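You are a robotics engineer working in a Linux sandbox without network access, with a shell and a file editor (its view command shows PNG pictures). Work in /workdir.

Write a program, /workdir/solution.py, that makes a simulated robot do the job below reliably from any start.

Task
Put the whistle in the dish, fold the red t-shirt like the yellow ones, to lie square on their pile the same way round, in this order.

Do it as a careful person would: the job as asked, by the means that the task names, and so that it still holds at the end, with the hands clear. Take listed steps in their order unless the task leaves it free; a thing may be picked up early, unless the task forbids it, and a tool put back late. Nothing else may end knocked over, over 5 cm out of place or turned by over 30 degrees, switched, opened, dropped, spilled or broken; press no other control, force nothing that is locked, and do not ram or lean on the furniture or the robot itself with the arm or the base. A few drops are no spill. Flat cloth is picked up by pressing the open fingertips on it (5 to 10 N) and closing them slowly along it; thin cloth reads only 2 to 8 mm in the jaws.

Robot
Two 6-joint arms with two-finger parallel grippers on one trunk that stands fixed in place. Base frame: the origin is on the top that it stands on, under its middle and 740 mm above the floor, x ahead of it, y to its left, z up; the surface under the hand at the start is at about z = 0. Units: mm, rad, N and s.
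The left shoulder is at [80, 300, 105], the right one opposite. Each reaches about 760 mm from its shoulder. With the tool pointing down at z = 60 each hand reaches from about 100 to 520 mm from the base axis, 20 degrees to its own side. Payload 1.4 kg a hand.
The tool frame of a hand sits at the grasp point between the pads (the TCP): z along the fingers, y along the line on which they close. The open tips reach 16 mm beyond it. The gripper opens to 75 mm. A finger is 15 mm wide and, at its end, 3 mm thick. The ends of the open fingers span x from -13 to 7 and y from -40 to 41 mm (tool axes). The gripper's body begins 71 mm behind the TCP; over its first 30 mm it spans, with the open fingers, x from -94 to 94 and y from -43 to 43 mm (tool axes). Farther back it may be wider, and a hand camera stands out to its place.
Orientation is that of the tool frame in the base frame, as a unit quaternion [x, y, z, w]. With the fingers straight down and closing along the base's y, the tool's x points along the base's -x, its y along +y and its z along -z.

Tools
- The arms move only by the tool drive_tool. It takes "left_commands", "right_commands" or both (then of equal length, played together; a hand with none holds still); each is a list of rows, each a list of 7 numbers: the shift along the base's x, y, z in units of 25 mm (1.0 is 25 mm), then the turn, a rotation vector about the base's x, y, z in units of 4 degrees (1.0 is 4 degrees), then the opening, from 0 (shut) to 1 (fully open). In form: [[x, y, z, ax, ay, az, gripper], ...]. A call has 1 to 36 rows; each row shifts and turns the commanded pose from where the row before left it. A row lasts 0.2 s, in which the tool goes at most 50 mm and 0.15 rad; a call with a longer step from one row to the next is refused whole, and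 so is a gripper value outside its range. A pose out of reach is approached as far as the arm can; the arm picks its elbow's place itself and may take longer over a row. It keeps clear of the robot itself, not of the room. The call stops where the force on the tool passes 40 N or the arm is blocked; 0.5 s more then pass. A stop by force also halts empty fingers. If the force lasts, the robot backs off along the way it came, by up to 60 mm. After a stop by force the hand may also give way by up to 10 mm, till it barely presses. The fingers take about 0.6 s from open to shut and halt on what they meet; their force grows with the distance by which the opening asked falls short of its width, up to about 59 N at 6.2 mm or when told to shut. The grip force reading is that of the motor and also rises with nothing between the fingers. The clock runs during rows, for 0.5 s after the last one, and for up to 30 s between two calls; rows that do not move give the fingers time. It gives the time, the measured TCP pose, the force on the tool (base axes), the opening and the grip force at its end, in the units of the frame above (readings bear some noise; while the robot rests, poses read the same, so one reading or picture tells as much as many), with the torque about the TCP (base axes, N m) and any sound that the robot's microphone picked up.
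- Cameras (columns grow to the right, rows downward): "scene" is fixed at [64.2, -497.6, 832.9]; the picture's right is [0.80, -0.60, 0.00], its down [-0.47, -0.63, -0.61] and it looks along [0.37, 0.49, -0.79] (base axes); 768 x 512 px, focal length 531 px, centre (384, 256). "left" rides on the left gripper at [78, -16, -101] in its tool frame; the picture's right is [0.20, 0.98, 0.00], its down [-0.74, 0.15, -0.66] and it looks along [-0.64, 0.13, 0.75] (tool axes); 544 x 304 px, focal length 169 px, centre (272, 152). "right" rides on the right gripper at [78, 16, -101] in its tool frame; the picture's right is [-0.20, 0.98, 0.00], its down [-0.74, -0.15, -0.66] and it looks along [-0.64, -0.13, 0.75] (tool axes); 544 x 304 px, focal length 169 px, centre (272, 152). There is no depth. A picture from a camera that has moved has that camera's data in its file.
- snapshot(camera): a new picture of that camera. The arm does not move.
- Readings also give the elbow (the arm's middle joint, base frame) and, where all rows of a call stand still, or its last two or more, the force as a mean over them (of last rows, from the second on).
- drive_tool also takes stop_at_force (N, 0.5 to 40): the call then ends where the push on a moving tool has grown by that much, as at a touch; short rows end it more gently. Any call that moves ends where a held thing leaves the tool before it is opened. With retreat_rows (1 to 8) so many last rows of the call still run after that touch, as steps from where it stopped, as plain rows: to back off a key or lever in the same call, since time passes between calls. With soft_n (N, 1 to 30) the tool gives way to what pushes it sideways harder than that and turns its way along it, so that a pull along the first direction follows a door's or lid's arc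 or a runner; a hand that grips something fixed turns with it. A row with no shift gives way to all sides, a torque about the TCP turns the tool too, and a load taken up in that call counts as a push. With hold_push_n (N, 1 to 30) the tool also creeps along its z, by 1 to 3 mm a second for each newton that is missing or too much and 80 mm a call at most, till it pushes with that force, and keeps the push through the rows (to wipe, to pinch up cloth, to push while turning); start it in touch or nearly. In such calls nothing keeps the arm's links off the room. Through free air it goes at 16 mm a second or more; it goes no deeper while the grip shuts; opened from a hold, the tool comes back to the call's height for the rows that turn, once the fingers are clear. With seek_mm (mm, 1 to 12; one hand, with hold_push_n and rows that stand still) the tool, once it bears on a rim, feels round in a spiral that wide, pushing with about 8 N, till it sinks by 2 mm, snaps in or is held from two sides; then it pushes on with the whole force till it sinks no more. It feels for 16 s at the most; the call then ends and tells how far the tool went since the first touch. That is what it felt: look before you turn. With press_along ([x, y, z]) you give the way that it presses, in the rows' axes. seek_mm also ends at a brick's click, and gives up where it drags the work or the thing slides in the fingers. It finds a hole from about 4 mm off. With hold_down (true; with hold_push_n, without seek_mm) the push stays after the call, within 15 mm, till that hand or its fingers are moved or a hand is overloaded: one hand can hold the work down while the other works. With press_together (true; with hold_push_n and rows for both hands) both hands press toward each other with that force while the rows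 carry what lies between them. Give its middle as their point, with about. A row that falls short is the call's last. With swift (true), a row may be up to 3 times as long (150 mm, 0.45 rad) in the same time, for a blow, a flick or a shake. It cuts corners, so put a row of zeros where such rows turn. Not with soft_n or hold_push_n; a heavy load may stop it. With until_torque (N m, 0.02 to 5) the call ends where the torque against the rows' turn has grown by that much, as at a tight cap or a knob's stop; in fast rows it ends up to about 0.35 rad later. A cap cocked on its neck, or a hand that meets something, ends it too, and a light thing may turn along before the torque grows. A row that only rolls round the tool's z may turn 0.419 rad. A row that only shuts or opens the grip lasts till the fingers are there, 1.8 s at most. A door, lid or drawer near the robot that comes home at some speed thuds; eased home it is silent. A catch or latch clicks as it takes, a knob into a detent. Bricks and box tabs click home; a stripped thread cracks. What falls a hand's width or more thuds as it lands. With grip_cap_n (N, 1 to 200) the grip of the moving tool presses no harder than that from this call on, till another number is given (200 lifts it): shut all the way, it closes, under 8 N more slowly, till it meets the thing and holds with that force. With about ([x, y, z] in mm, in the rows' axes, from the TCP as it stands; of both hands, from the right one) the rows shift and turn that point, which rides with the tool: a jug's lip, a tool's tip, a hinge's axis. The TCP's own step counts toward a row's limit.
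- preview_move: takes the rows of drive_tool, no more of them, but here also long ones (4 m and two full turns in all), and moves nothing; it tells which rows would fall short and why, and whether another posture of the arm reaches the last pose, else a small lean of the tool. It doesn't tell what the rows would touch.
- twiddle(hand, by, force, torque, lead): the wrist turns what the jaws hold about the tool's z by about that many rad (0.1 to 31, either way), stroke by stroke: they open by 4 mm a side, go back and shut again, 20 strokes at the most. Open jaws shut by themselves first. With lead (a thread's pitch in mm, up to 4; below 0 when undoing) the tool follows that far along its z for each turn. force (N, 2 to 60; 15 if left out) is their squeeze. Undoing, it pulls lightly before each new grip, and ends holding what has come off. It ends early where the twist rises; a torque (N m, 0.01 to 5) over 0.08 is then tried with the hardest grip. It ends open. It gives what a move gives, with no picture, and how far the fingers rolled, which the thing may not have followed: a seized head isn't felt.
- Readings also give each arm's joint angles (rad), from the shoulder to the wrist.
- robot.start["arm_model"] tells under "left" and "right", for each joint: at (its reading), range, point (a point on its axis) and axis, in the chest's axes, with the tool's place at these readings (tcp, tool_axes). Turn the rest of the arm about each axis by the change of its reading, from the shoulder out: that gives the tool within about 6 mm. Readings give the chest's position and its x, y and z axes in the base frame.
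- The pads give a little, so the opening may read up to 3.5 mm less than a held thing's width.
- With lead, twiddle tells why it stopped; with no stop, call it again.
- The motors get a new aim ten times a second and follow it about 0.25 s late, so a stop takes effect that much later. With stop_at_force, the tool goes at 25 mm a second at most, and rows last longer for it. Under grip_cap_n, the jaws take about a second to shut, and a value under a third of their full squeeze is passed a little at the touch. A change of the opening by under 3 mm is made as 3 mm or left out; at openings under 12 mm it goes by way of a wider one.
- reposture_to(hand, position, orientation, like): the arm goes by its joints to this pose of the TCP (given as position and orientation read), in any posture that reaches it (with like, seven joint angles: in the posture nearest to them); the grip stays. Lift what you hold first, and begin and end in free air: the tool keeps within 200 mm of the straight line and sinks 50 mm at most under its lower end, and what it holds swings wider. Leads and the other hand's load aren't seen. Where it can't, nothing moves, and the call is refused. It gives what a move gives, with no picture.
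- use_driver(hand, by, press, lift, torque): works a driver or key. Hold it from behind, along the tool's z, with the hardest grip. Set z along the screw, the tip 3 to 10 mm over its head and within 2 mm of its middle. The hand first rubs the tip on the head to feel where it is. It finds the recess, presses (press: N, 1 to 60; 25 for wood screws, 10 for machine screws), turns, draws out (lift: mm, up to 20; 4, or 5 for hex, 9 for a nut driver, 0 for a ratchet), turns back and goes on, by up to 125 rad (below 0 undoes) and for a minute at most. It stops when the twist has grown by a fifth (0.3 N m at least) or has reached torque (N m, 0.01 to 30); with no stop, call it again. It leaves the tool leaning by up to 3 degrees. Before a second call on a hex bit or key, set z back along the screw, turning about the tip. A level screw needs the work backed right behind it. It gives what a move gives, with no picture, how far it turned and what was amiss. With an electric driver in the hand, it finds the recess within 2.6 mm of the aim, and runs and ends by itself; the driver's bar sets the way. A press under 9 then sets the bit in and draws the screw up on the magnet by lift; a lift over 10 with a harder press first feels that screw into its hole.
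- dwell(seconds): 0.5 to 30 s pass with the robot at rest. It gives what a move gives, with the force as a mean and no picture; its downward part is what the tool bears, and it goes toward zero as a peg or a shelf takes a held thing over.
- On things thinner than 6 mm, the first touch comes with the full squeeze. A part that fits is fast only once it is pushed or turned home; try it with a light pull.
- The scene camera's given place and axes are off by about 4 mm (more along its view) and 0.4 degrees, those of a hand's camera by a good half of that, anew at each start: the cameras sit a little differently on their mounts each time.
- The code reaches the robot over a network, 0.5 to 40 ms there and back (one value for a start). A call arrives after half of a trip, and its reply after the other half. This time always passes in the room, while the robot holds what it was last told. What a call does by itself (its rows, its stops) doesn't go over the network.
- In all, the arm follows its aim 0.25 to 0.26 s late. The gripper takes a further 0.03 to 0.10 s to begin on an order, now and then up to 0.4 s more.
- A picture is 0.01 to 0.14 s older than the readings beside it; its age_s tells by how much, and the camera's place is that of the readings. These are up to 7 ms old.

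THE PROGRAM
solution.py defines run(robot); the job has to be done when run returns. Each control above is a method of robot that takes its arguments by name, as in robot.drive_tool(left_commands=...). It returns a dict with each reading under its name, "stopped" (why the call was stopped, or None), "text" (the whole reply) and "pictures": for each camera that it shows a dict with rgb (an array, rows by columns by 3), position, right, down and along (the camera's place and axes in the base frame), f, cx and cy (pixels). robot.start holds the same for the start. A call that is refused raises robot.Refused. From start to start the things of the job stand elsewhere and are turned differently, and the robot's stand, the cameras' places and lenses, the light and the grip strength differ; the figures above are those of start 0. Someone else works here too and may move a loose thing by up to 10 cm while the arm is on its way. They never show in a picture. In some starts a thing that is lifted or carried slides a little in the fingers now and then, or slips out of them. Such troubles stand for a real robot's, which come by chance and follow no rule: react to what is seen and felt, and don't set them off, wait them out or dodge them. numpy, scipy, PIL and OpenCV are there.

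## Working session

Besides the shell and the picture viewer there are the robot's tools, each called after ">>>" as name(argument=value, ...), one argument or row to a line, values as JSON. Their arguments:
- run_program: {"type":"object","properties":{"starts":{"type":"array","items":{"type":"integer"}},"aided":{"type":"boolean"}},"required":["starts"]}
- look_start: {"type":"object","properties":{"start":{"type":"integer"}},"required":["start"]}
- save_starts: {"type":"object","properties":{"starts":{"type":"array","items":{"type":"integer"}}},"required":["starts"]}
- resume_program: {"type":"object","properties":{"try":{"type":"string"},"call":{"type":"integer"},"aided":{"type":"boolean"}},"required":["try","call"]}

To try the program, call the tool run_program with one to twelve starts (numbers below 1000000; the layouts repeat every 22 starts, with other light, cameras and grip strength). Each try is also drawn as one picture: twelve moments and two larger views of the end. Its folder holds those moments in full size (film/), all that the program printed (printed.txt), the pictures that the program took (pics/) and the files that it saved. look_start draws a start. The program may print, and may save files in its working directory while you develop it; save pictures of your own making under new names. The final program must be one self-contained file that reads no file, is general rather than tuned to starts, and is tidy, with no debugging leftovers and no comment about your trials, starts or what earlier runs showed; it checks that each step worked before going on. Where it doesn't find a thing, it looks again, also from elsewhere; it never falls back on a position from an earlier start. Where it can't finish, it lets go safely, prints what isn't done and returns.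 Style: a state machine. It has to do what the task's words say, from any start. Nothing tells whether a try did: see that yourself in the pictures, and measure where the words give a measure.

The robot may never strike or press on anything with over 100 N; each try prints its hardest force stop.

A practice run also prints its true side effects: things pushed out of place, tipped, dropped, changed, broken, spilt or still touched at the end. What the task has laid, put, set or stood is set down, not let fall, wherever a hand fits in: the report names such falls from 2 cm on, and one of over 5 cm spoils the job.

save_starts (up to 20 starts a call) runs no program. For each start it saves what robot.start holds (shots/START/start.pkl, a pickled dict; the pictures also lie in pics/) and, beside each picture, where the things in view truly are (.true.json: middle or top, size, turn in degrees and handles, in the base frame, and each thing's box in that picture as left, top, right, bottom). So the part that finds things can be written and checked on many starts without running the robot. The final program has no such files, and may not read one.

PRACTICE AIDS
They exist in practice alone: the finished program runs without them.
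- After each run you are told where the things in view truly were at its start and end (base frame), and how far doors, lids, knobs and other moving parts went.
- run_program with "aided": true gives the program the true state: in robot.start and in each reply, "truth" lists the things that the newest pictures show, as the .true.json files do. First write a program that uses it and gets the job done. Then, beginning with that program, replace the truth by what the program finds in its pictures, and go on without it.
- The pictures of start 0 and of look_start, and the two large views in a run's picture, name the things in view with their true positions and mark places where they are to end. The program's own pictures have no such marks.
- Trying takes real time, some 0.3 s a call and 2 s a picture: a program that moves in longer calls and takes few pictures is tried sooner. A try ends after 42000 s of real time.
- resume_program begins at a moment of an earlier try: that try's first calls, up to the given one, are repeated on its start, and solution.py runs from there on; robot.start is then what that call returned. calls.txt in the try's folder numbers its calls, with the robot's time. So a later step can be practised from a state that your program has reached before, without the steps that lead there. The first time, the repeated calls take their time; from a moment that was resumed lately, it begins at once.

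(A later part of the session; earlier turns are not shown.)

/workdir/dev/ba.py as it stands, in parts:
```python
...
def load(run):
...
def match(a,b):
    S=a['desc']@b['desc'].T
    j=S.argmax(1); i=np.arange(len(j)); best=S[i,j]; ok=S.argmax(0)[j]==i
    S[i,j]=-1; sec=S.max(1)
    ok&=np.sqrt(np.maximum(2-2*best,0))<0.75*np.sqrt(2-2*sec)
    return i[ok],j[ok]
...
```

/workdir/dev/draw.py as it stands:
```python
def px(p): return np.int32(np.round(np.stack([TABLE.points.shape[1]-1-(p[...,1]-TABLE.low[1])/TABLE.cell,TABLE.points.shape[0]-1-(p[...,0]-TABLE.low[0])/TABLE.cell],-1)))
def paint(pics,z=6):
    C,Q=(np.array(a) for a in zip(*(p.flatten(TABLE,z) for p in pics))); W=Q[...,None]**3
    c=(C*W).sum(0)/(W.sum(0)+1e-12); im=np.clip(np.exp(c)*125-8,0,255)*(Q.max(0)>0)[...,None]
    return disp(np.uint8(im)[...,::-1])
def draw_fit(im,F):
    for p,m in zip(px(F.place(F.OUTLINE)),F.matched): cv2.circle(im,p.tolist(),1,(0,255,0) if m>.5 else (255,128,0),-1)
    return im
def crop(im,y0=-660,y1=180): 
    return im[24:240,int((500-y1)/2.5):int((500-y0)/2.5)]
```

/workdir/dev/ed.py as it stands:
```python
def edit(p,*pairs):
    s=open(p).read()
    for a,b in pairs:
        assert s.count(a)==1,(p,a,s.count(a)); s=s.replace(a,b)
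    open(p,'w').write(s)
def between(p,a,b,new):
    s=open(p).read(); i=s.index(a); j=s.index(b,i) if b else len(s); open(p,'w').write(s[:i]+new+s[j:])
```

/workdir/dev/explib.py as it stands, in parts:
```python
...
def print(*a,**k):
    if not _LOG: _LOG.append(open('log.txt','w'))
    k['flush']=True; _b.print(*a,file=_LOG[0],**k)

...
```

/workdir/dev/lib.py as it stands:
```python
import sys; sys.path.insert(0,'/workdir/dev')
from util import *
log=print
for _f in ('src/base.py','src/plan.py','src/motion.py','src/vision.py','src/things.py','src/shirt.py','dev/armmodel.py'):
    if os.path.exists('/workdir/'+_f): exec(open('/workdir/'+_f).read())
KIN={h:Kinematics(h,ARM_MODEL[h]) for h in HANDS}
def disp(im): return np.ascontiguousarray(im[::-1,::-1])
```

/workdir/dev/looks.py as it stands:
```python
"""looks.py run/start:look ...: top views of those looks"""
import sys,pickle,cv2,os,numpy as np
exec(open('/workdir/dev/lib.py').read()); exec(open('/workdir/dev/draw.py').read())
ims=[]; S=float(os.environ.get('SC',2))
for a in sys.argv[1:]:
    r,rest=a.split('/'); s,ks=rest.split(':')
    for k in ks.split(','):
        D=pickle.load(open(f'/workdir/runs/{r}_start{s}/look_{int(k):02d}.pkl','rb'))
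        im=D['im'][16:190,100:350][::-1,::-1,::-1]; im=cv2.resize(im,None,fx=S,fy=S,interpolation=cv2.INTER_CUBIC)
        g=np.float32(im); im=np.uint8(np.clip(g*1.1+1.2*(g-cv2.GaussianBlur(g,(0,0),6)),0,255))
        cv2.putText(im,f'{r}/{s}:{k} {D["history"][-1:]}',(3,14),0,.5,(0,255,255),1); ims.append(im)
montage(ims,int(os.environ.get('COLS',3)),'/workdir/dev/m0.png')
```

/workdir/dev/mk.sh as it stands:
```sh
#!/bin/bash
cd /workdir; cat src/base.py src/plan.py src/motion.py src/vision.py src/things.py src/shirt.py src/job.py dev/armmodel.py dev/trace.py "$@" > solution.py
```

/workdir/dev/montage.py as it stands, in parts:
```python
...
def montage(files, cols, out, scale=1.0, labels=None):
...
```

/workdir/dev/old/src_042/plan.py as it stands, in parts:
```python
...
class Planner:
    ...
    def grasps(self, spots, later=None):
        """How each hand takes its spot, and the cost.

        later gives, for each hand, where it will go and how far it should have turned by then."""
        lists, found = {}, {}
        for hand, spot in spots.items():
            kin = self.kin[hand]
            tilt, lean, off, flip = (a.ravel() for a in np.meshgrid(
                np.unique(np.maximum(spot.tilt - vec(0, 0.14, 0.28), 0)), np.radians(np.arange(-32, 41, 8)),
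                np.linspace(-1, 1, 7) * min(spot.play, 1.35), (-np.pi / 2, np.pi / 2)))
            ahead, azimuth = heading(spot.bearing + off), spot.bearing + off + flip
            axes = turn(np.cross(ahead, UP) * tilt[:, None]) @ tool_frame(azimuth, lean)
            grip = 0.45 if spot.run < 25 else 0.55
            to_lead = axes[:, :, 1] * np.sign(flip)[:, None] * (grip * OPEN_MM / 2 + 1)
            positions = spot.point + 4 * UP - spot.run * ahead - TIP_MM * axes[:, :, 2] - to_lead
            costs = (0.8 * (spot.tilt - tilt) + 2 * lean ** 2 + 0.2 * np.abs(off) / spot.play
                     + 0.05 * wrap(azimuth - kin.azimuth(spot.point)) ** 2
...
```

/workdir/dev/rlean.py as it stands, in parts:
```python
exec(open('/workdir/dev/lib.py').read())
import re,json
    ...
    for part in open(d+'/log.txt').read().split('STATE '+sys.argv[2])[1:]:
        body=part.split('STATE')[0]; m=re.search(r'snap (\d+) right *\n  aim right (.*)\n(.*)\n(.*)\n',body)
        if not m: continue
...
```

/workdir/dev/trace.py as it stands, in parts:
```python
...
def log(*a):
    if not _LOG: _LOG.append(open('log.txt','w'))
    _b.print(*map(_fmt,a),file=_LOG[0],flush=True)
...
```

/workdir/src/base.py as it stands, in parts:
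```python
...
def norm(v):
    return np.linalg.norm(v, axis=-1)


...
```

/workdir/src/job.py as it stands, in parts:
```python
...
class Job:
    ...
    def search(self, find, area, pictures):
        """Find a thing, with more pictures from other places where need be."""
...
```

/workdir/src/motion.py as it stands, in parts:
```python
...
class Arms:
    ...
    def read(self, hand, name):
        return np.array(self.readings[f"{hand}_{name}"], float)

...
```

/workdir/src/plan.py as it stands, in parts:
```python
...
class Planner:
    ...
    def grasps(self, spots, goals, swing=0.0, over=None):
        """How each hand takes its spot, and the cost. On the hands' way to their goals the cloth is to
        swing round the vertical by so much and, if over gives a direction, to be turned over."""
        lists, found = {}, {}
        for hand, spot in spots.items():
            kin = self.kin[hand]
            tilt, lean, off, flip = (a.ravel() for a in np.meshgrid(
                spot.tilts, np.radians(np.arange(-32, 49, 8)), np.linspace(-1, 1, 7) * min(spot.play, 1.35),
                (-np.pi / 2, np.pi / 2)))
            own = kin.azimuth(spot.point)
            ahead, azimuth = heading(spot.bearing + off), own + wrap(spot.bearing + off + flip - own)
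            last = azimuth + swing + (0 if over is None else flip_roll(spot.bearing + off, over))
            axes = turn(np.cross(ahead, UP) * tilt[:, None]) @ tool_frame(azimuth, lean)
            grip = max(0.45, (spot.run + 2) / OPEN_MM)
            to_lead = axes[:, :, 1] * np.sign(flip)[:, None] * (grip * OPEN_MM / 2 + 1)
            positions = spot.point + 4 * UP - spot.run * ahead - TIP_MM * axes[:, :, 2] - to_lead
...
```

```bash
cd /workdir && PYTHONPATH=dev python3 - <<'E'
from ed import *
edit('src/plan.py',("np.radians(np.arange(-32, 49, 8))","np.radians(np.arange(-32, 41, 8))"))
E
M=50 python3 dev/costmap.py half,87,58,.1 stack,86,60,.17; grep -h "^lay" runs/057*/log.txt | grep "left:\[[0-9]*,-[0-9]*,54\]" | head -20; grep -h "front" runs/05[79]*/log.txt | cut -c1-80
```

```text
half yaw 87.0 half 58.0 skew 0.1
220  1.7 g 27 c 28 -0.4 +0.5 |  1.9 g 29 c 13 -0.3 +0.6 |  3.3 g 20 c 16 -0.4 -0.1 |  3.3 g 20 c 16 -0.4 -0.1 |  2.1 g 52 c  6 -0.4 +0.6 |  1.2 g 49 c 13 -0.4 +0.7 |  1.2 g 44 c 16 -0.4 +0.7
240  1.2 g 35 c 24 -0.4 +0.6 |  1.5 g 39 c 24 -0.4 +0.6 |  2.7 g 24 c 19 -0.4 +0.1 |  2.7 g 26 c 19 -0.4 +0.1 |  2.3 g 49 c  6 -0.4 +0.6 |  1.3 g 47 c 22 -0.4 +0.7 |  2.2 g 25 c 22 -0.2 +0.7
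260  1.4 g 33 c 24 -0.4 +0.6 |  1.6 g 37 c 24 -0.4 +0.6 |  2.5 g 33 c 31 -0.4 +0.4 |  2.4 g 33 c 22 -0.4 +0.4 |  2.2 g 47 c  8 -0.4 +0.6 |  1.4 g 46 c 23 -0.3 +0.7 |  3.2 g  7 c 24 -0.1 +0.7
280  1.5 g 36 c 24 -0.4 +0.6 |  1.3 g 40 c 24 -0.4 +0.6 |  1.4 g 44 c 23 -0.4 +0.6 |  1.4 g 40 c 20 -0.3 +0.6 |  1.4 g 40 c 20 -0.3 +0.6 |  2.2 g 24 c 16 -0.2 +0.7 |  3.4 g 22 c 25 -0.3 +0.7
300  1.6 g 35 c 24 -0.3 +0.6 |  1.3 g 38 c 25 -0.3 +0.6 |  1.2 g 42 c 25 -0.3 +0.7 |  2.0 g 30 c 25 -0.2 +0.7 |  2.2 g 24 c 25 -0.2 +0.7 |  3.2 g  7 c 25 -0.1 +0.7 |  3.9 g  6 c 25 +0.4 +0.7
stack yaw 86.0 half 60.0 skew 0.17
220  2.0 g 11 c 17 -0.3 +0.6 |  2.2 g 18 c 26 -0.4 +0.5 |  4.1 g 12 c 26 -0.5 +0.0 |  3.6 g 17 c 12 -0.3 -0.0 |  3.6 g 17 c 12 -0.3 -0.0 |  1.1 g 58 c 16 -0.5 +0.6 |  0.7 g 52 c 12 -0.4 +0.7
240  1.7 g 11 c 15 -0.2 +0.7 |  2.4 g 24 c 23 -0.3 +0.6 |  3.0 g 14 c 34 -0.4 +0.1 |  2.9 g 21 c 15 -0.3 +0.1 |  2.9 g 21 c 15 -0.3 +0.1 |  0.5 g 56 c 16 -0.4 +0.7 |  0.5 g 46 c 21 -0.3 +0.7
260  1.9 g 10 c 24 -0.2 +0.7 |  2.2 g 15 c 40 -0.3 +0.5 |  2.5 g 10 c 24 -0.4 +0.3 |  2.4 g 28 c 15 -0.4 +0.3 |  2.3 g 28 c 15 -0.4 +0.3 |  0.6 g 52 c 19 -0.3 +0.7 |  1.7 g 27 c 21 -0.2 +0.7
280  1.7 g 12 c 26 -0.2 +0.7 |  1.6 g 20 c 29 -0.3 +0.6 |  1.3 g 37 c 13 -0.3 +0.7 |  1.2 g 40 c 15 -0.3 +0.6 |  1.3 g 41 c 15 -0.3 +0.6 |  1.6 g 30 c 14 -0.2 +0.7 |  2.7 g 15 c 26 -0.2 +0.7
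300  1.9 g 17 c 26 -0.2 +0.7 |  0.9 g 35 c 24 -0.3 +0.7 |  0.6 g 40 c 24 -0.3 +0.7 |  0.5 g 46 c 26 -0.3 +0.7 |  1.5 g 30 c 26 -0.2 +0.7 |  2.7 g 15 c 26 -0.1 +0.7 |  2.9 g 14 c 26 -0.2 +0.7
lay 369 {left:[115,-71,54] right:[148,-440,14]} {left:[557,-71,450] right:[557,-440,392]}
lay 365 {left:[115,-72,54] right:[148,-437,14]} {left:[557,-72,450] right:[557,-437,392]}
lay 365 {left:[115,-25,54] right:[148,-390,14]} {left:[572,-25,450] right:[572,-390,392]}
lay 365 {left:[115,-25,54] right:[148,-390,14]} {left:[572,-25,450] right:[572,-390,392]}
lay 361 {left:[115,-25,54] right:[148,-386,14]} {left:[572,-25,450] right:[572,-386,392]}
lay 368 {left:[115,-25,54] right:[148,-393,14]} {left:[572,-25,450] right:[572,-393,392]}
lay 366 {left:[115,-25,54] right:[148,-391,14]} {left:[572,-25,450] right:[572,-391,392]}
lay 368 {left:[115,-25,54] right:[148,-393,14]} {left:[572,-25,450] right:[572,-393,392]}
lay 364 {left:[115,-25,54] right:[148,-389,14]} {left:[572,-25,450] right:[572,-389,392]}
lay 360 {left:[115,-25,54] right:[148,-385,14]} {left:[572,-25,450] right:[572,-385,392]}
lay 361 {left:[115,-25,54] right:[148,-386,14]} {left:[572,-25,450] right:[572,-386,392]}
lay 359 {left:[115,-25,54] right:[148,-384,14]} {left:[572,-25,450] right:[572,-384,392]}
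lay 362 {left:[115,-25,54] right:[148,-387,14]} {left:[572,-25,450] right:[572,-387,392]}
lay 370 {left:[115,-25,54] right:[148,-395,14]} {left:[572,-25,450] right:[572,-395,392]}
lay 367 {left:[115,-25,54] right:[148,-392,14]} {left:[572,-25,450] right:[572,-392,392]}
lay 362 {left:[115,-25,54] right:[148,-387,14]} {left:[572,-25,450] right:[572,-387,392]}
lay 358 {left:[115,-25,54] right:[148,-383,14]} {left:[572,-25,450] right:[572,-383,392]}
pile <277,114 7d 230x192> front 582 
pile <303,217 10d 216x191> front 590 
pile <289,223 4d 223x196> front 582 
pile <314,194 4d 222x183> front 594 
pile <311,230 -5d 222x196> front 622 
pile <285,179 -9d 221x194> front 577 
pile <294,255 0d 215x192> front 587 
pile <303,204 -8d 225x195> front 584 
pile <296,250 0d 210x182> front 577 
pile <288,247 0d 207x192> front 580 
pile <316,266 0d 220x180> front 584 
pile <290,286 0d 212x185> front 582 
pile <289,233 -5d 210x187> front 590 
pile <284,208 -7d 216x190> front 587 
pile <302,264 -8d 223x191> front 584 
pile <266,122 0d 215x187> front 530 
pile <279,210 0d 220x188> front 580 
pile <289,255 0d 220x182> front 574 
pile <277,264 2d 219x189> front 580 
pile <284,221 -3d 215x187> front 577 
pile <293,196 -9d 224x194> front 590 
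pile <267,115 -7d 221x180> front 537 
pile <279,136 10d 222x182> front 577 
pile <302,220 11d 213x185> front 587 
```

```bash
cd /workdir && cat > dev/yel.py <<'E'
import sys,glob,json,numpy as np
for d in [d for r in sys.argv[1].split(',') for d in sorted(glob.glob(f'/workdir/runs/{r}_start*'))]:
    last=None; o=[]
    for fn in sorted(glob.glob(d+'/state_*.json')):
        for t in json.load(open(fn))['truth'] or []:
            if 'yellow' in t['name'] and t['centre'][2]>30:
                v=np.r_[t['centre'][:2],t['yaw']]
                if last is None or np.abs(v-last).max()>1: o.append(f'{fn[-8:-5]}:{v.astype(int).tolist()}'); last=v
    print(d[-12:],open(d+'/log.txt').read().count("['stack']"),*o)
E
python3 dev/yel.py 057,059; grep -h "  aim" runs/05[79]*/log.txt | awk '$NF!="1"' | wc -l;  grep -h "  aim" runs/05[79]*/log.txt | wc -l; grep -h "  aim" runs/05[79]*/log.txt | awk '$NF!="1"' | grep -v "miss \[-\?0,-\?0" | head -70
```

```text
057_start230 0 001:[281, 125, 100]
057_start231 0 001:[304, 216, 101]
057_start232 0 001:[288, 210, 96]
057_start233 0 001:[309, 186, 95]
057_start234 0 001:[292, 208, 87]
057_start235 0 001:[285, 182, 83]
057_start236 0 001:[296, 243, 89]
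057_start237 0 001:[299, 209, 82]
057_start238 0 001:[302, 257, 91]
057_start239 0 001:[301, 232, 87]
057_start240 0 001:[309, 268, 88]
057_start241 0 001:[292, 282, 92]
059_start242 0 001:[282, 242, 86]
059_start243 0 001:[280, 222, 84] 106:[290, 214, 88]
059_start244 0 001:[292, 261, 83]
059_start245 0 001:[262, 121, 92]
059_start246 0 001:[289, 207, 91]
059_start247 0 001:[291, 261, 90]
059_start248 0 001:[288, 255, 92]
059_start249 0 001:[293, 225, 89]
059_start250 0 001:[282, 194, 79] 127:[275, 195, 84]
059_start251 0 001:[255, 109, 84]
059_start252 0 001:[281, 125, 100]
059_start253 0 001:[304, 216, 101]
64
892
  aim left [0,-0,1] [-1,-0,0] miss [6,-4,0] 0.30
  aim left [-0,-0,4] [0,1,-0] miss [-0,2,0] 0.30
  aim right [0,0,10] [-0,1,-2] miss [5,1,0] 0.30
  aim left [1,-1,4] [0,1,0] miss [2,3,0] 0.30
  aim right [-0,0,10] [-0,1,-2] miss [2,3,0] 0.30
  aim right [0,-0,-1] [1,-1,-1] miss [9,-11,0] 0.30
  aim right [0,0,1] [3,-0,3] miss [-7,-14,0] 0.30
  aim right [-1,0,2] [0,-1,1] miss [-0,-12,0] 0.30
  aim left [-0,0,-2] [1,1,-0] miss [4,-7,0] 0.30
  aim right [0,0,-3] [0,2,-1] miss [0,5,0] 0.30
  aim right [0,-0,-2] [2,-0,-4] miss [5,-8,0] 0.30
  aim right [-0,-1,-1] [1,-1,-4] miss [14,-11,0] 0.30
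  aim right [0,-1,-1] [-1,-0,3] miss [11,-12,0] 0.30
  aim right [-0,-0,-4] [-1,-3,1] miss [-5,2,0] 0.30
  aim right [1,-1,3] [1,-2,1] miss [5,-23,0] 0.30
  aim right [0,-0,4] [0,-1,2] miss [0,2,0] 0.30
  aim left [1,-0,-7] [-0,-5,1] miss [-7,20,0] 0.30
  aim left [-3,1,-6] [-4,-4,1] miss [-10,22,0] 0.30
  aim right [0,0,2] [-0,-0,3] miss [4,8,0] 0.30
  aim right [0,0,2] [-0,-0,3] miss [-2,12,0] 0.30
  aim right [-1,-1,2] [1,-1,3] miss [2,-2,0] 0.30
  aim left [0,-0,2] [-1,1,1] miss [-8,-10,0] 0.30
  aim right [-1,2,5] [-8,-2,1] miss [-4,12,0] 0.30
  aim left [0,-0,-2] [-1,-2,1] miss [-3,6,0] 0.30
  aim right [0,-0,-2] [-1,-3,1] miss [5,-22,0] 0.30
  aim right [0,-0,-2] [-1,-3,1] miss [32,-11,0] 0.30
  aim left [-1,1,8] [-2,-4,1] miss [4,4,0] 0.30
  aim left [0,2,4] [-3,-3,1] miss [7,8,0] 0.30
  aim right [-0,-0,-0] [-2,-2,1] miss [-13,-11,0] 0.30
  aim right [-0,-0,-0] [-2,-2,1] miss [-7,-4,0] 0.30
  aim left [-0,0,3] [3,-1,-3] miss [-0,-2,0] 0.30
  aim right [0,-2,-4] [-0,-5,3] miss [-15,-3,0] 0.30
  aim right [0,0,-2] [0,-0,-2] miss [7,-9,0] 0.30
  aim right [-1,0,1] [2,2,-0] miss [24,-6,0] 0.30
  aim right [0,-0,-4] [-1,-2,1] miss [6,1,0] 0.30
  aim right [0,-0,-4] [-0,-2,1] miss [-1,-8,0] 0.30
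  aim right [0,0,-1] [-2,-1,2] miss [-7,-4,0] 0.30
  aim right [-0,-0,-5] [-2,-2,2] miss [-5,-1,0] 0.30
  aim right [-0,-1,-5] [-2,-2,2] miss [-5,-1,0] 0.30
  aim right [-0,-1,-5] [-2,-2,2] miss [7,4,0] 0.30
  aim left [0,-0,-3] [1,-4,-1] miss [19,9,0] 0.30
  aim left [-0,-1,-4] [0,-4,-0] miss [8,6,0] 0.30
  aim right [-0,1,4] [2,3,-1] miss [2,32,0] 0.30
  aim right [-0,2,5] [1,3,-0] miss [12,18,0] 0.30
  aim left [-0,0,-4] [-1,-4,-1] miss [-13,9,0] 0.30
  aim right [-1,-2,11] [3,1,-0] miss [-3,-15,0] 0.30
  aim left [-0,1,-3] [-3,-4,-2] miss [5,-1,0] 0.30
  aim left [1,0,-3] [-3,-4,-2] miss [3,2,0] 0.30
  aim right [0,0,-2] [1,1,-1] miss [4,8,0] 0.30
  aim right [0,0,-1] [1,1,-1] miss [12,2,0] 0.30
  aim right [0,1,-1] [0,1,-1] miss [6,7,0] 0.30
  aim right [0,-0,-3] [0,-1,-1] miss [2,-7,0] 0.30
  aim right [0,-0,-3] [0,-1,-1] miss [16,-4,0] 0.30
```

```bash
cd /workdir && python3 - <<'E'
import glob,re,numpy as np,collections
D=collections.defaultdict(list)
for f in glob.glob('runs/05[79]*/log.txt'):
    for l in open(f):
        if l.startswith('STATE'): st=l.split()[1]
        m=re.match(r'  aim (\w+) (\S+) (\S+) miss (\S+) (\S+)',l)
        if m: D[st,m[1],m[5]].append(np.r_[eval(m[2])[:2],eval(m[4])[:2]])
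for k,v in sorted(D.items()):
    v=np.array(v); print(k,len(v),'err',np.percentile(np.linalg.norm(v[:,:2],axis=1),[50,90,100]).round(),'miss',np.percentile(np.linalg.norm(v[:,2:],axis=1),[50,90,100]).round(),'mean',v[:,2:].mean(0).round(1))
E
grep -n "ON PILE" -A42 runs/059_start250/log.txt | cut -c1-230 | tail -34;  grep -n "snap 106" -B8 runs/059_start243/log.txt | cut -c1-200
```

```text
('drag_out', 'right', '0.30') 9 err [0. 1. 2.] miss [0. 1. 6.] mean [0.7 0.1]
('drag_out', 'right', '1') 105 err [ 3.  7. 11.] miss [ 0.  5. 38.] mean [-0.  -1.1]
('fold_in_half', 'left', '1') 34 err [ 3.  7. 11.] miss [0. 2. 5.] mean [ 0.1 -0.4]
('fold_in_half', 'right', '0.30') 13 err [0. 1. 2.] miss [ 9. 21. 32.] mean [-0.7 -0.5]
('fold_in_half', 'right', '1') 21 err [ 7. 13. 27.] miss [0. 5. 7.] mean [ 0.3 -1.4]
('fold_second_side', 'left', '0.30') 1 err [3. 3. 3.] miss [24. 24. 24.] mean [-10.  22.]
('fold_second_side', 'left', '1') 35 err [2. 4. 5.] miss [0. 2. 2.] mean [0.1 0. ]
('fold_second_side', 'right', '0.30') 1 err [0. 0. 0.] miss [5. 5. 5.] mean [-5.  2.]
('fold_second_side', 'right', '1') 35 err [4. 7. 9.] miss [0. 2. 2.] mean [0.5 0.1]
('lay', 'left', '0.30') 18 err [0. 1. 2.] miss [ 6. 17. 21.] mean [1.5 2.5]
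('lay', 'left', '1') 263 err [ 2.  6. 19.] miss [ 0.  4. 22.] mean [ 0.3 -0.7]
('lay', 'right', '0.30') 4 err [1. 2. 2.] miss [10. 16. 16.] mean [-2.  -6.5]
('lay', 'right', '1') 277 err [ 2.  6. 18.] miss [0. 2. 7.] mean [-0.1 -0.1]
('stack', 'left', '1') 38 err [2. 4. 6.] miss [ 2.  8. 18.] mean [ 0.5 -2.2]
('stack', 'right', '0.30') 18 err [0. 2. 2.] miss [12. 24. 34.] mean [ 7.4 -2.9]
('stack', 'right', '1') 20 err [ 2.  6. 11.] miss [ 5. 13. 15.] mean [ 1.2 -5.7]
426-[267] w4038 t390.9 | r [118, 214, 118] F[-1, -3, -1] w34.0 g0 
427-[268] snap 111 right 
428-TROUBLE the shirt has moved @grasp
429-STATE inspect
430-[269] w4043 t394.9 | l [389, 193, 468] F[-1, 0, 0] w22.9 g0 | r [260, -554, 373] F[0, 0, 2] w22.1 g0 
431-[270] snap 112 scene {own_corners:[[208,144,53],[260,271,54],[238,184,60],[251,263,72]] neck:[202,237,51] lies_open:0.25 top_z:98}
432-[271] snap 113 left 
433-[272] snap 114 right 
434-[273] w4048 t397.4 | l [435, 330, 398] F[0, 0, 1] w22.9 g0 | r [354, -200, 328] F[-1, 1, -2] w22.1 g0 
435-[274] snap 115 scene {own_corners:[[208,144,53],[260,271,54],[238,184,60],[251,263,72]] neck:[202,237,51] lies_open:0.25 top_z:98}
436-[275] snap 116 left 
437-[276] snap 117 right 
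438-LOOK 15 call 276 [stack] hem left -0.52 area 34881 print 856 hidden 0.08 trust [1,1,1,1,1,1]
439-STATE drag_out
440-[277] w4054 t401.5 | r [105, 214, 117] F[0, -1, -1] w34.0 g0 
441-[278] snap 118 right 
442-  aim right [0,0,-1] [-2,-1,2] miss [0,-0,0] 0.30
443-[279] w4056 t402.7 | r [107, 210, 85] F[0, 0, 1] w34.0 g0  right hand out of reach, approached as far as the arm can: row 3 (row 3: the arm would meet the robot's body; short by 10.0 mm and 0.017 rad)
444-TROUBLE a hand fell short of its goal @grasp>take>play
445-STATE inspect
446-[280] w4107 t406.4 | l [392, 207, 456] F[0, 0, 0] w22.9 g0 | r [257, -556, 358] F[0, 0, 0] w22.1 g0 
447-[281] snap 119 scene {own_corners:[[209,147,54],[257,267,59],[253,174,66],[261,202,90]] neck:[262,141,75] lies_open:0.21 top_z:122}
448-[282] snap 120 left 
449-[283] snap 121 right 
450-LOOK 16 call 283 [stack] hem right -0.57 area 42544 print 1094 hidden 0.03 trust [1,1,1]
451-STATE drag_out
452-[284] w4114 t411.8 | r [117, 204, 118] F[-1, -4, -2] w34.0 g0 
453-[285] snap 122 right 
454-  aim right [0,0,-1] [-2,-1,2] miss [0,0,0] 0.30
455-[286] w4116 t413.1 | r [119, 207, 90] F[1, 2, 4] w34.0 g0  right hand out of reach, approached as far as the arm can: row 3 (row 3: the arm would meet the other arm; short by 6.0 mm and 0.0 rad) the left upper arm leant on som
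456-TROUBLE a hand fell short of its goal @grasp>take>play
457-STATE inspect
458-[287] w4164 t417.0 | l [388, 200, 464] F[0, 1, 1] w22.9 g0 | r [254, -556, 359] F[1, -1, 2] w23.1 g0 
459-[288] snap 123 scene {own_corners:[[210,146,55],[257,269,59],[249,176,64],[298,171,102]] neck:[307,110,93] lies_open:0.22 top_z:119}
413-[259] w4573 t392.6 | l [353, 283, 88] F[1, -1, 0] w6.8 g33 | r [352, 157, 92] F[-1, 3, 4] w6.9 g36 
414-PEEK 103
415-[260] snap 103 scene {own_corners:[[203,133,48],[250,308,54],[240,185,58],[240,253,71]] neck:[207,235,52] lies_open:0.24 top_z:98}
416-[261] snap 104 left 
417-[262] snap 105 right 
418-[263] w4634 t395.3 | l [388, 283, 148] F[0, 1, -1] w31.7 g0 | r [409, 137, 118] F[-1, -3, -2] w31.9 g0 
419-STATE check_pile
420-[264] w4641 t398.6 | l [466, 319, 345] F[-1, -1, -1] w22.8 g0 | r [256, -553, 382] F[1, -1, -1] w31.9 g0 
421:[265] snap 106 left 
```

```bash
cd /workdir && python3 dev/looks.py 059/250:13,14,15,16,17,18 057/230:12,13,14 057/232:10,11,12; sed -n 455p runs/059_start250/log.txt; ls runs/059_start250/pics | head -3; grep -h "leant\|would meet" runs/05[79]*/log.txt | cut -c1-330
```

```text
[286] w4116 t413.1 | r [119, 207, 90] F[1, 2, 4] w34.0 g0  right hand out of reach, approached as far as the arm can: row 3 (row 3: the arm would meet the other arm; short by 6.0 mm and 0.0 rad) the left upper arm leant on something, up to 4 N
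000_left.json
000_left.png
000_right.json
[218] w2884 t297.1 | l [324, -54, 44] F[0, 0, 2] w56.6 g0 | r [191, -27, 42] F[-1, 0, 0] w56.2 g0  right hand out of reach, approached as far as the arm can: row 6 (row 6: the arm would meet the robot's body; short by 8.0 mm and 0.0 rad)
[390] w5512 t559.3 | l [279, -44, 44] F[0, 0, 1] w48.8 g0 | r [149, -45, 36] F[1, -2, -1] w49.5 g0  right hand out of reach, approached as far as the arm can: row 3 (row 3: the arm would meet the robot's body; short by 4.0 mm and 0.0 rad)
[223] w3166 t330.6 | l [309, 14, 68] F[-1, 1, 0] w56.0 g0 | r [198, 22, 70] F[-1, -3, 0] w56.0 g0  left hand out of reach, approached as far as the arm can: row 2 (row 2: the arm would meet the other arm; short by 9.0 mm and 0.07 rad) right hand out of reach, approached as far as the arm can: row 2 (row 2: the arm would meet the
[241] w3269 t354.6 | l [306, 10, 80] F[-2, 1, -1] w59.6 g0 | r [194, 21, 78] F[0, 0, 1] w59.9 g0  left hand out of reach, approached as far as the arm can: row 1 (row 1: the arm would meet the other arm; short by 7.0 mm and 0.07 rad)
[242] w3271 t356.6 | r [187, 24, 105] F[1, 3, 0] w33.9 g0  right hand out of reach, approached as far as the arm can: row 6 (row 6: the arm would meet the other arm; short by 19.0 mm and 0.052 rad)
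[259] w3295 t376.3 | l [310, 7, 68] F[-1, 1, 1] w63.6 g0 | r [191, 13, 69] F[-1, -1, -1] w63.8 g0  left hand out of reach, approached as far as the arm can: row 3 (row 3: the arm would meet the other arm; short by 4.0 mm and 0.07 rad) right hand out of reach, approached as far as the arm can: row 3 (row 3: the arm would meet the
[268] w4013 t385.1 | l [260, -39, 56] F[1, 1, 1] w48.6 g0 | r [148, -15, 60] F[0, 0, 0] w48.6 g0  left hand out of reach, approached as far as the arm can: row 3 (row 3: the arm would meet the other arm; short by 9.0 mm and 0.052 rad) right hand out of reach, approached as far as the arm can: row 3 (row 3: the arm would meet the
[288] w4083 t412.0 | l [261, -37, 50] F[-4, 3, 0] w51.9 g0 | r [146, -16, 46] F[0, 1, 2] w51.9 g0  left hand out of reach, approached as far as the arm can: row 3 (row 3: the arm would meet the other arm; short by 4.0 mm and 0.017 rad)
[164] w2234 t241.9 | l [291, -66, 66] F[-1, 2, -1] w3.0 g51 | r [179, -59, 66] F[0, -1, -1] w4.3 g9  right hand out of reach, approached as far as the arm can: row 2 (row 2: the arm would meet the other arm; short by 12.0 mm and 0.035 rad)
[192] w2670 t276.2 | l [314, 22, 55] F[-2, 2, 0] w55.8 g0 | r [206, 24, 48] F[-1, -2, 0] w56.4 g0  left hand out of reach, approached as far as the arm can: row 2 (row 2: the arm would meet the other arm; short by 6.0 mm and 0.035 rad)
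[361] w5319 t539.1 | l [304, -58, 65] F[2, -2, 0] w3.3 g51 | r [176, -46, 48] F[1, 0, -1] w3.0 g50  right hand out of reach, approached as far as the arm can: row 2 (row 2: the arm would meet the other arm; short by 30.0 mm and 0.105 rad)
[198] w2727 t288.1 | l [292, -18, 47] F[-2, 2, 0] w48.6 g0 | r [179, -19, 49] F[-1, 0, 0] w49.0 g0  left hand out of reach, approached as far as the arm can: row 4 (row 4: the arm would meet the other arm; short by 5.0 mm and 0.052 rad)
[201] w2813 t293.5 | l [295, -53, 121] F[2, -2, 1] w1.4 g59 | r [179, -68, 123] F[0, -1, -1] w2.0 g60  right hand out of reach, approached as far as the arm can: row 1 (row 1: the arm would meet the other arm; short by 15.0 mm and 0.07 rad)
[215] w2992 t317.0 | l [307, -24, 32] F[-2, 2, 1] w51.3 g0 | r [168, -42, 30] F[0, 0, 1] w52.0 g0  right hand out of reach, approached as far as the arm can: row 7 (row 7: the arm would meet the robot's body; short by 8.0 mm and 0.0 rad)
[167] w2292 t248.9 | l [280, -9, 48] F[-2, 2, 0] w49.0 g0 | r [173, -18, 55] F[0, 0, 1] w48.8 g0  left hand out of reach, approached as far as the arm can: row 4 (row 4: the arm would meet the other arm; short by 7.0 mm and 0.07 rad)
[169] w2381 t253.9 | l [289, -51, 56] F[4, -6, 0] w2.2 g53 | r [177, -51, 89] F[-2, 5, -2] w2.9 g53  left hand out of reach, approached as far as the arm can: row 3 (row 3: the arm would meet the other arm; short by 14.0 mm and 0.052 rad)
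[170] w2397 t254.7 | l [301, -52, 61] F[5, -10, -2] w2.2 g53 | r [178, -35, 100] F[-6, 8, 1] w2.9 g53  left hand out of reach, approached as far as the arm can: row 1 (row 1: the arm would meet the other arm; short by 4.0 mm and 0.017 rad)
[171] w2413 t255.6 | r [181, -40, 98] F[-8, 8, 0] w2.9 g53  right hand out of reach, approached as far as the arm can: row 2 (row 2: the arm would meet the other arm; short by 22.0 mm and 0.07 rad)
[193] w2550 t273.6 | r [164, -17, 148] F[0, 0, 0] w49.4 g0  right hand out of reach, approached as far as the arm can: row 7 (row 7: the arm would meet the other arm; short by 29.0 mm and 0.14 rad)
[203] w2568 t288.2 | r [171, -14, 166] F[-1, -2, -1] w52.5 g0  right hand out of reach, approached as far as the arm can: row 7 (row 7: the arm would meet the other arm; short by 42.0 mm and 0.209 rad)
[223] w2712 t311.2 | l [304, 17, 61] F[-4, 2, 0] w56.3 g0 | r [180, 13, 66] F[-1, -1, 0] w55.6 g0  left hand out of reach, approached as far as the arm can: row 2 (row 2: the arm would meet the other arm; short by 12.0 mm and 0.035 rad) right hand out of reach, approached as far as the arm can: row 2 (row 2: the arm would meet t
[180] w2518 t271.0 | l [286, -17, 51] F[0, 0, 0] w49.4 g0 | r [165, -9, 49] F[1, 0, 0] w48.5 g0  left hand out of reach, approached as far as the arm can: row 4 (row 4: the arm would meet the other arm; short by 9.0 mm and 0.105 rad)
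[209] w2974 t309.3 | l [291, 27, 68] F[-1, 0, -1] w55.8 g0 | r [169, 20, 59] F[-1, -2, 1] w55.9 g0  left hand out of reach, approached as far as the arm can: row 3 (row 3: the arm would meet the other arm; short by 11.0 mm and 0.122 rad)
[227] w3110 t332.8 | l [297, 22, 55] F[-2, 1, 1] w60.0 g0 | r [173, 8, 47] F[-1, -2, 0] w59.7 g0  left hand out of reach, approached as far as the arm can: row 2 (row 2: the arm would meet the other arm; short by 11.0 mm and 0.07 rad)
[231] w2970 t308.6 | l [266, -57, 43] F[1, 0, 0] w48.7 g0 | r [136, -77, 28] F[0, -2, 0] w48.7 g0  right hand out of reach, approached as far as the arm can: row 5 (row 5: the arm would meet the robot's body; short by 8.0 mm and 0.0 rad)
[266] w3386 t346.5 | l [287, -67, 49] F[1, -1, 0] w56.0 g0 | r [142, -71, 36] F[0, -2, 0] w56.0 g0  right hand out of reach, approached as far as the arm can: row 4 (row 4: the arm would meet the robot's body; short by 3.0 mm and 0.0 rad)
[218] w3356 t335.5 | l [261, -70, 31] F[0, 1, 1] w48.8 g0 | r [131, -46, 37] F[0, -1, 1] w48.8 g0  right hand out of reach, approached as far as the arm can: row 5 (row 5: the arm would meet the robot's body; short by 7.0 mm and 0.0 rad)
[270] w3749 t382.4 | r [237, -78, 141] F[-6, 0, 10] w3.9 g58  right hand out of reach, approached as far as the arm can: row 3 (row 3: the arm would meet the other arm; short by 5.0 mm and 0.017 rad)
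[271] w3782 t384.2 | l [356, -200, 155] F[4, -4, -6] w34.0 g0 | r [234, -71, 144] F[-2, 4, 6] w33.5 g0  left hand out of reach, approached as far as the arm can: row 5 (row 5: the arm would meet the other arm; short by 6.0 mm and 0.157 rad)
[272] w3793 t385.1 | l [387, -144, 161] F[-5, -8, -12] w22.0 g0  left hand out of reach, approached as far as the arm can: row 2 (row 2: the arm would meet the other arm; short by 59.0 mm and 0.14 rad)
[273] w3794 t385.9 | l [387, -143, 162] F[-5, -10, -11] w22.0 g0  left hand out of reach, approached as far as the arm can: row 1 (row 1: the arm would meet the other arm; short by 88.0 mm and 0.209 rad)
[274] w3795 t386.6 | l [387, -144, 162] F[-4, -9, -11] w22.0 g0  left hand out of reach, approached as far as the arm can: row 1 (row 1: the arm would meet the other arm; short by 91.0 mm and 0.209 rad)
[275] w3796 t387.4 | l [387, -143, 163] F[-4, -10, -12] w22.0 g0  left hand out of reach, approached as far as the arm can: row 1 (row 1: the arm would meet the other arm; short by 89.0 mm and 0.209 rad)
[276] w3797 t388.1 | l [387, -143, 163] F[-5, -9, -12] w22.0 g0  left hand out of reach, approached as far as the arm can: row 1 (row 1: the arm would meet the other arm; short by 89.0 mm and 0.209 rad)
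[277] w3798 t388.9 | l [387, -143, 163] F[-4, -8, -12] w22.0 g0  left hand out of reach, approached as far as the arm can: row 1 (row 1: the arm would meet the other arm; short by 88.0 mm and 0.209 rad)
[278] w3799 t389.6 | l [387, -143, 163] F[-5, -9, -12] w22.0 g0  left hand out of reach, approached as far as the arm can: row 1 (row 1: the arm would meet the other arm; short by 91.0 mm and 0.209 rad)
[279] w3800 t390.4 | l [387, -143, 163] F[-5, -8, -12] w22.0 g0  left hand out of reach, approached as far as the arm can: row 1 (row 1: the arm would meet the other arm; short by 88.0 mm and 0.209 rad)
[280] w3801 t391.1 | l [387, -143, 163] F[-5, -9, -12] w22.0 g0  left hand out of reach, approached as far as the arm can: row 1 (row 1: the arm would meet the other arm; short by 86.0 mm and 0.209 rad)
[279] w4056 t402.7 | r [107, 210, 85] F[0, 0, 1] w34.0 g0  right hand out of reach, approached as far as the arm can: row 3 (row 3: the arm would meet the robot's body; short by 10.0 mm and 0.017 rad)
[286] w4116 t413.1 | r [119, 207, 90] F[1, 2, 4] w34.0 g0  right hand out of reach, approached as far as the arm can: row 3 (row 3: the arm would meet the other arm; short by 6.0 mm and 0.0 rad) the left upper arm leant on something, up to 4 N
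[468] w6860 t714.9 | l [292, -241, 36] F[0, -1, 3] w2.5 g59 | r [168, -243, 34] F[2, 0, 0] w2.9 g59  right hand out of reach, approached as far as the arm can: row 1 (row 1: the arm would meet the robot's body; short by 4.0 mm and 0.0 rad)
```

View /workdir/dev/m0.png

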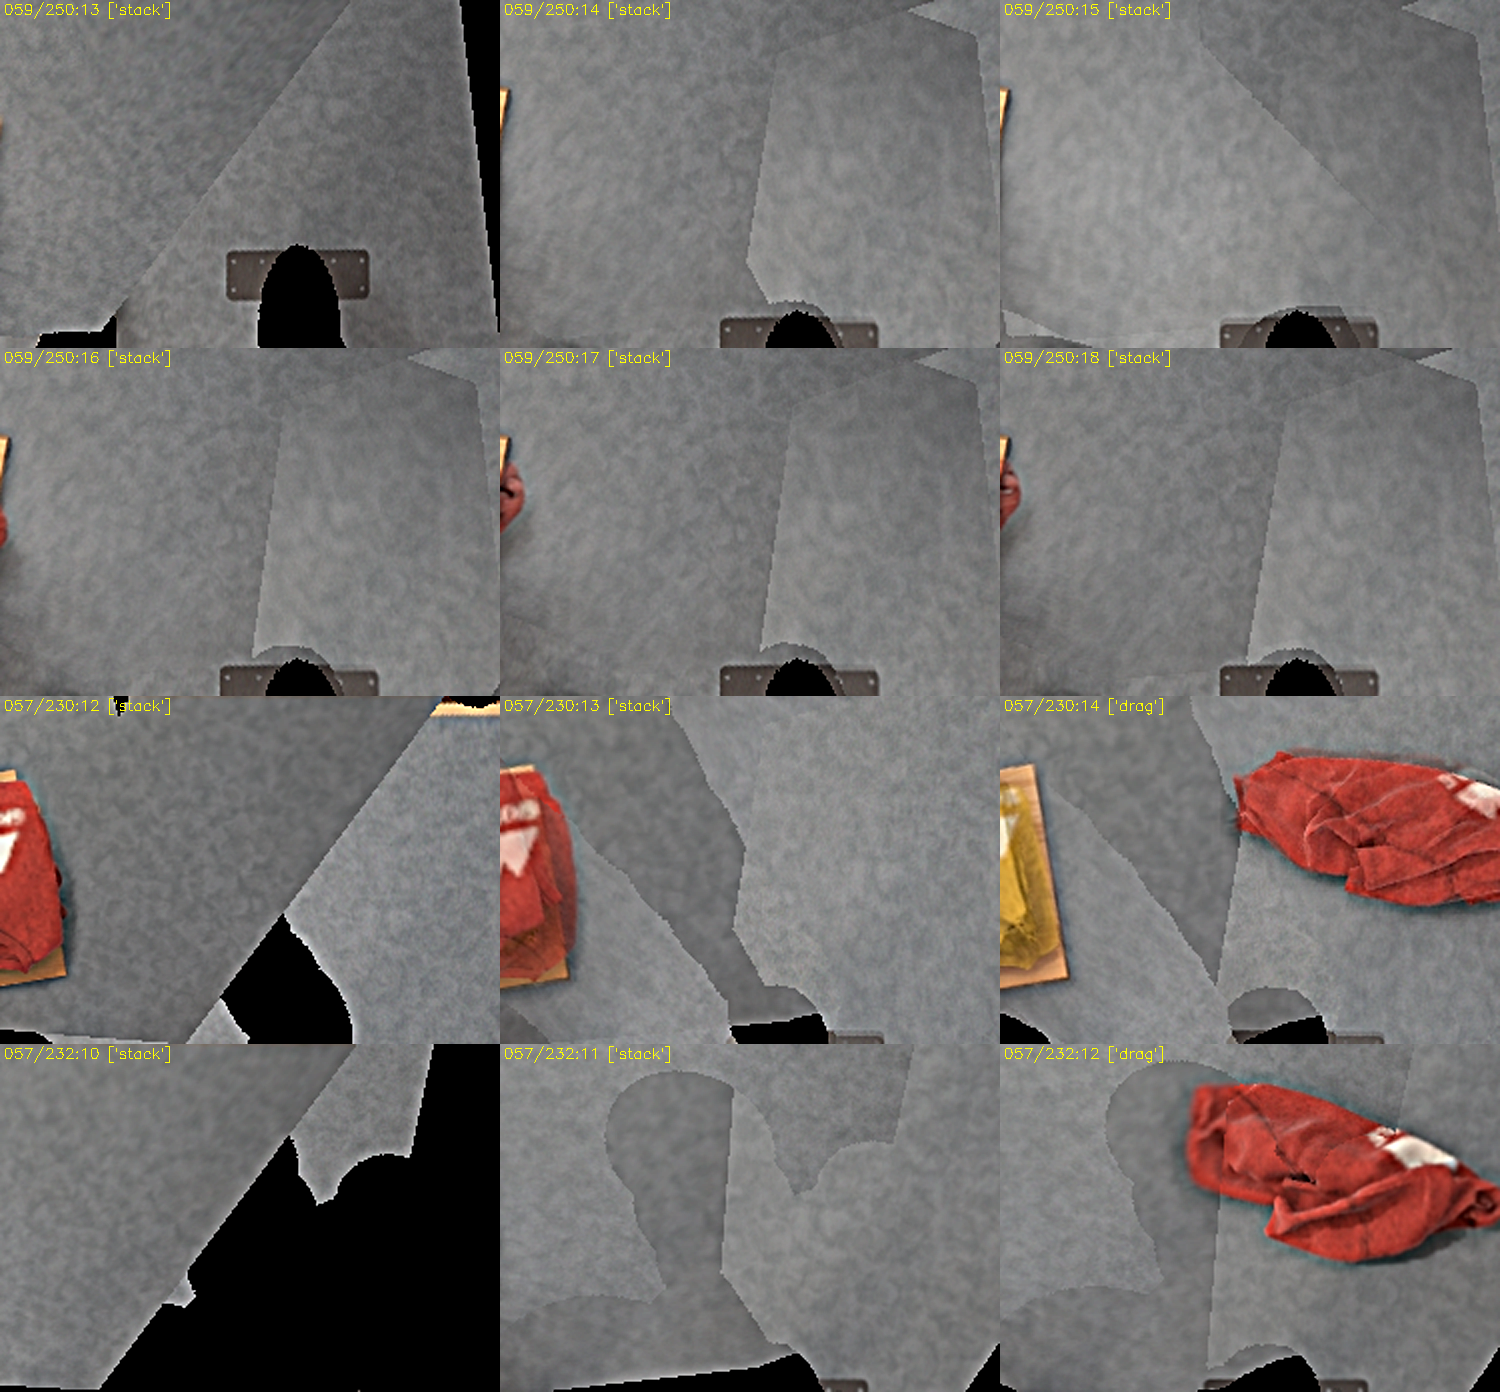

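```bash
cd /workdir && cat > dev/unreg.py <<'E'
exec(open('/workdir/dev/lib.py').read()); exec(open('/workdir/dev/draw.py').read())
import re
ims=[]
for d in [d for r in sys.argv[1].split(',') for d in sorted(glob.glob(f'/workdir/runs/{r}_start*'))]:
    for l in open(d+'/log.txt'):
        if l.startswith('STATE'): st=l.split()[1]
        m=re.search(r'snap (\d+) right',l)
        if m: n=int(m[1])
        m=re.match(r'  aim right (\S+) (\S+) miss (\S+) 0.30',l)
        if m and st in ('stack','fold_in_half'):
            f=glob.glob(f'{d}/pics/{n:03d}_right.png')
            if f:
                im=cv2.imread(f[0]); cv2.putText(im,f'{d[-3:]}:{n} {st} {m[3]}',(3,14),0,.5,(0,255,255),1); ims.append(im)
print(len(ims)); montage(ims[:18],3,'/workdir/dev/m0.png')
E
python3 dev/unreg.py 057,059; ls runs/059_start250/pics | tail -3;  ls runs/057_start230/pics | tail -3
```

```text
6
527_left.png
528_right.json
528_right.png
479_left.png
480_right.json
480_right.png
```

View /workdir/dev/m0.png

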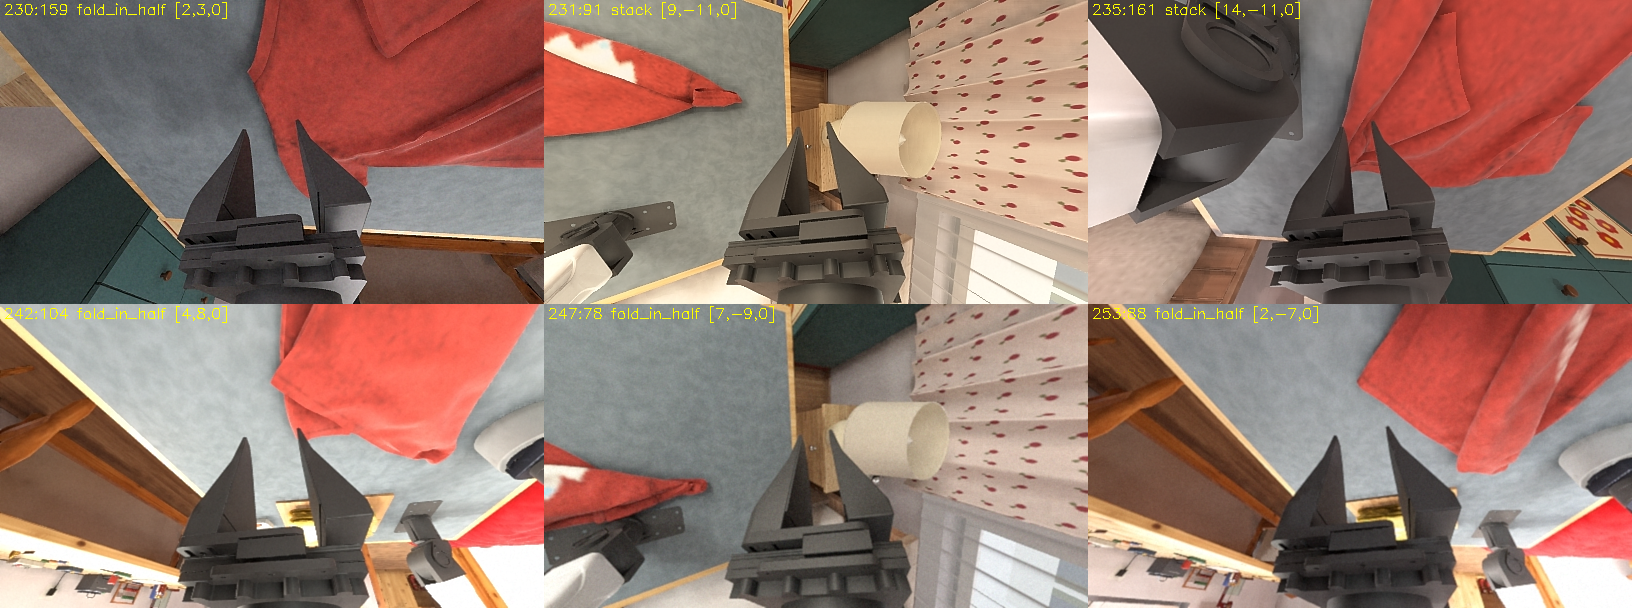

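```bash
cd /workdir && sed -i "s/m=re.search(r'snap (\\\\d+) right',l)/m=re.match(r'.(\\\\d+). snap \\\\d+ right',l)/" dev/unreg.py && grep snap dev/unreg.py && python3 dev/unreg.py 057,059
```

```text
        m=re.match(r'.(\d+). snap \d+ right',l)
8
```

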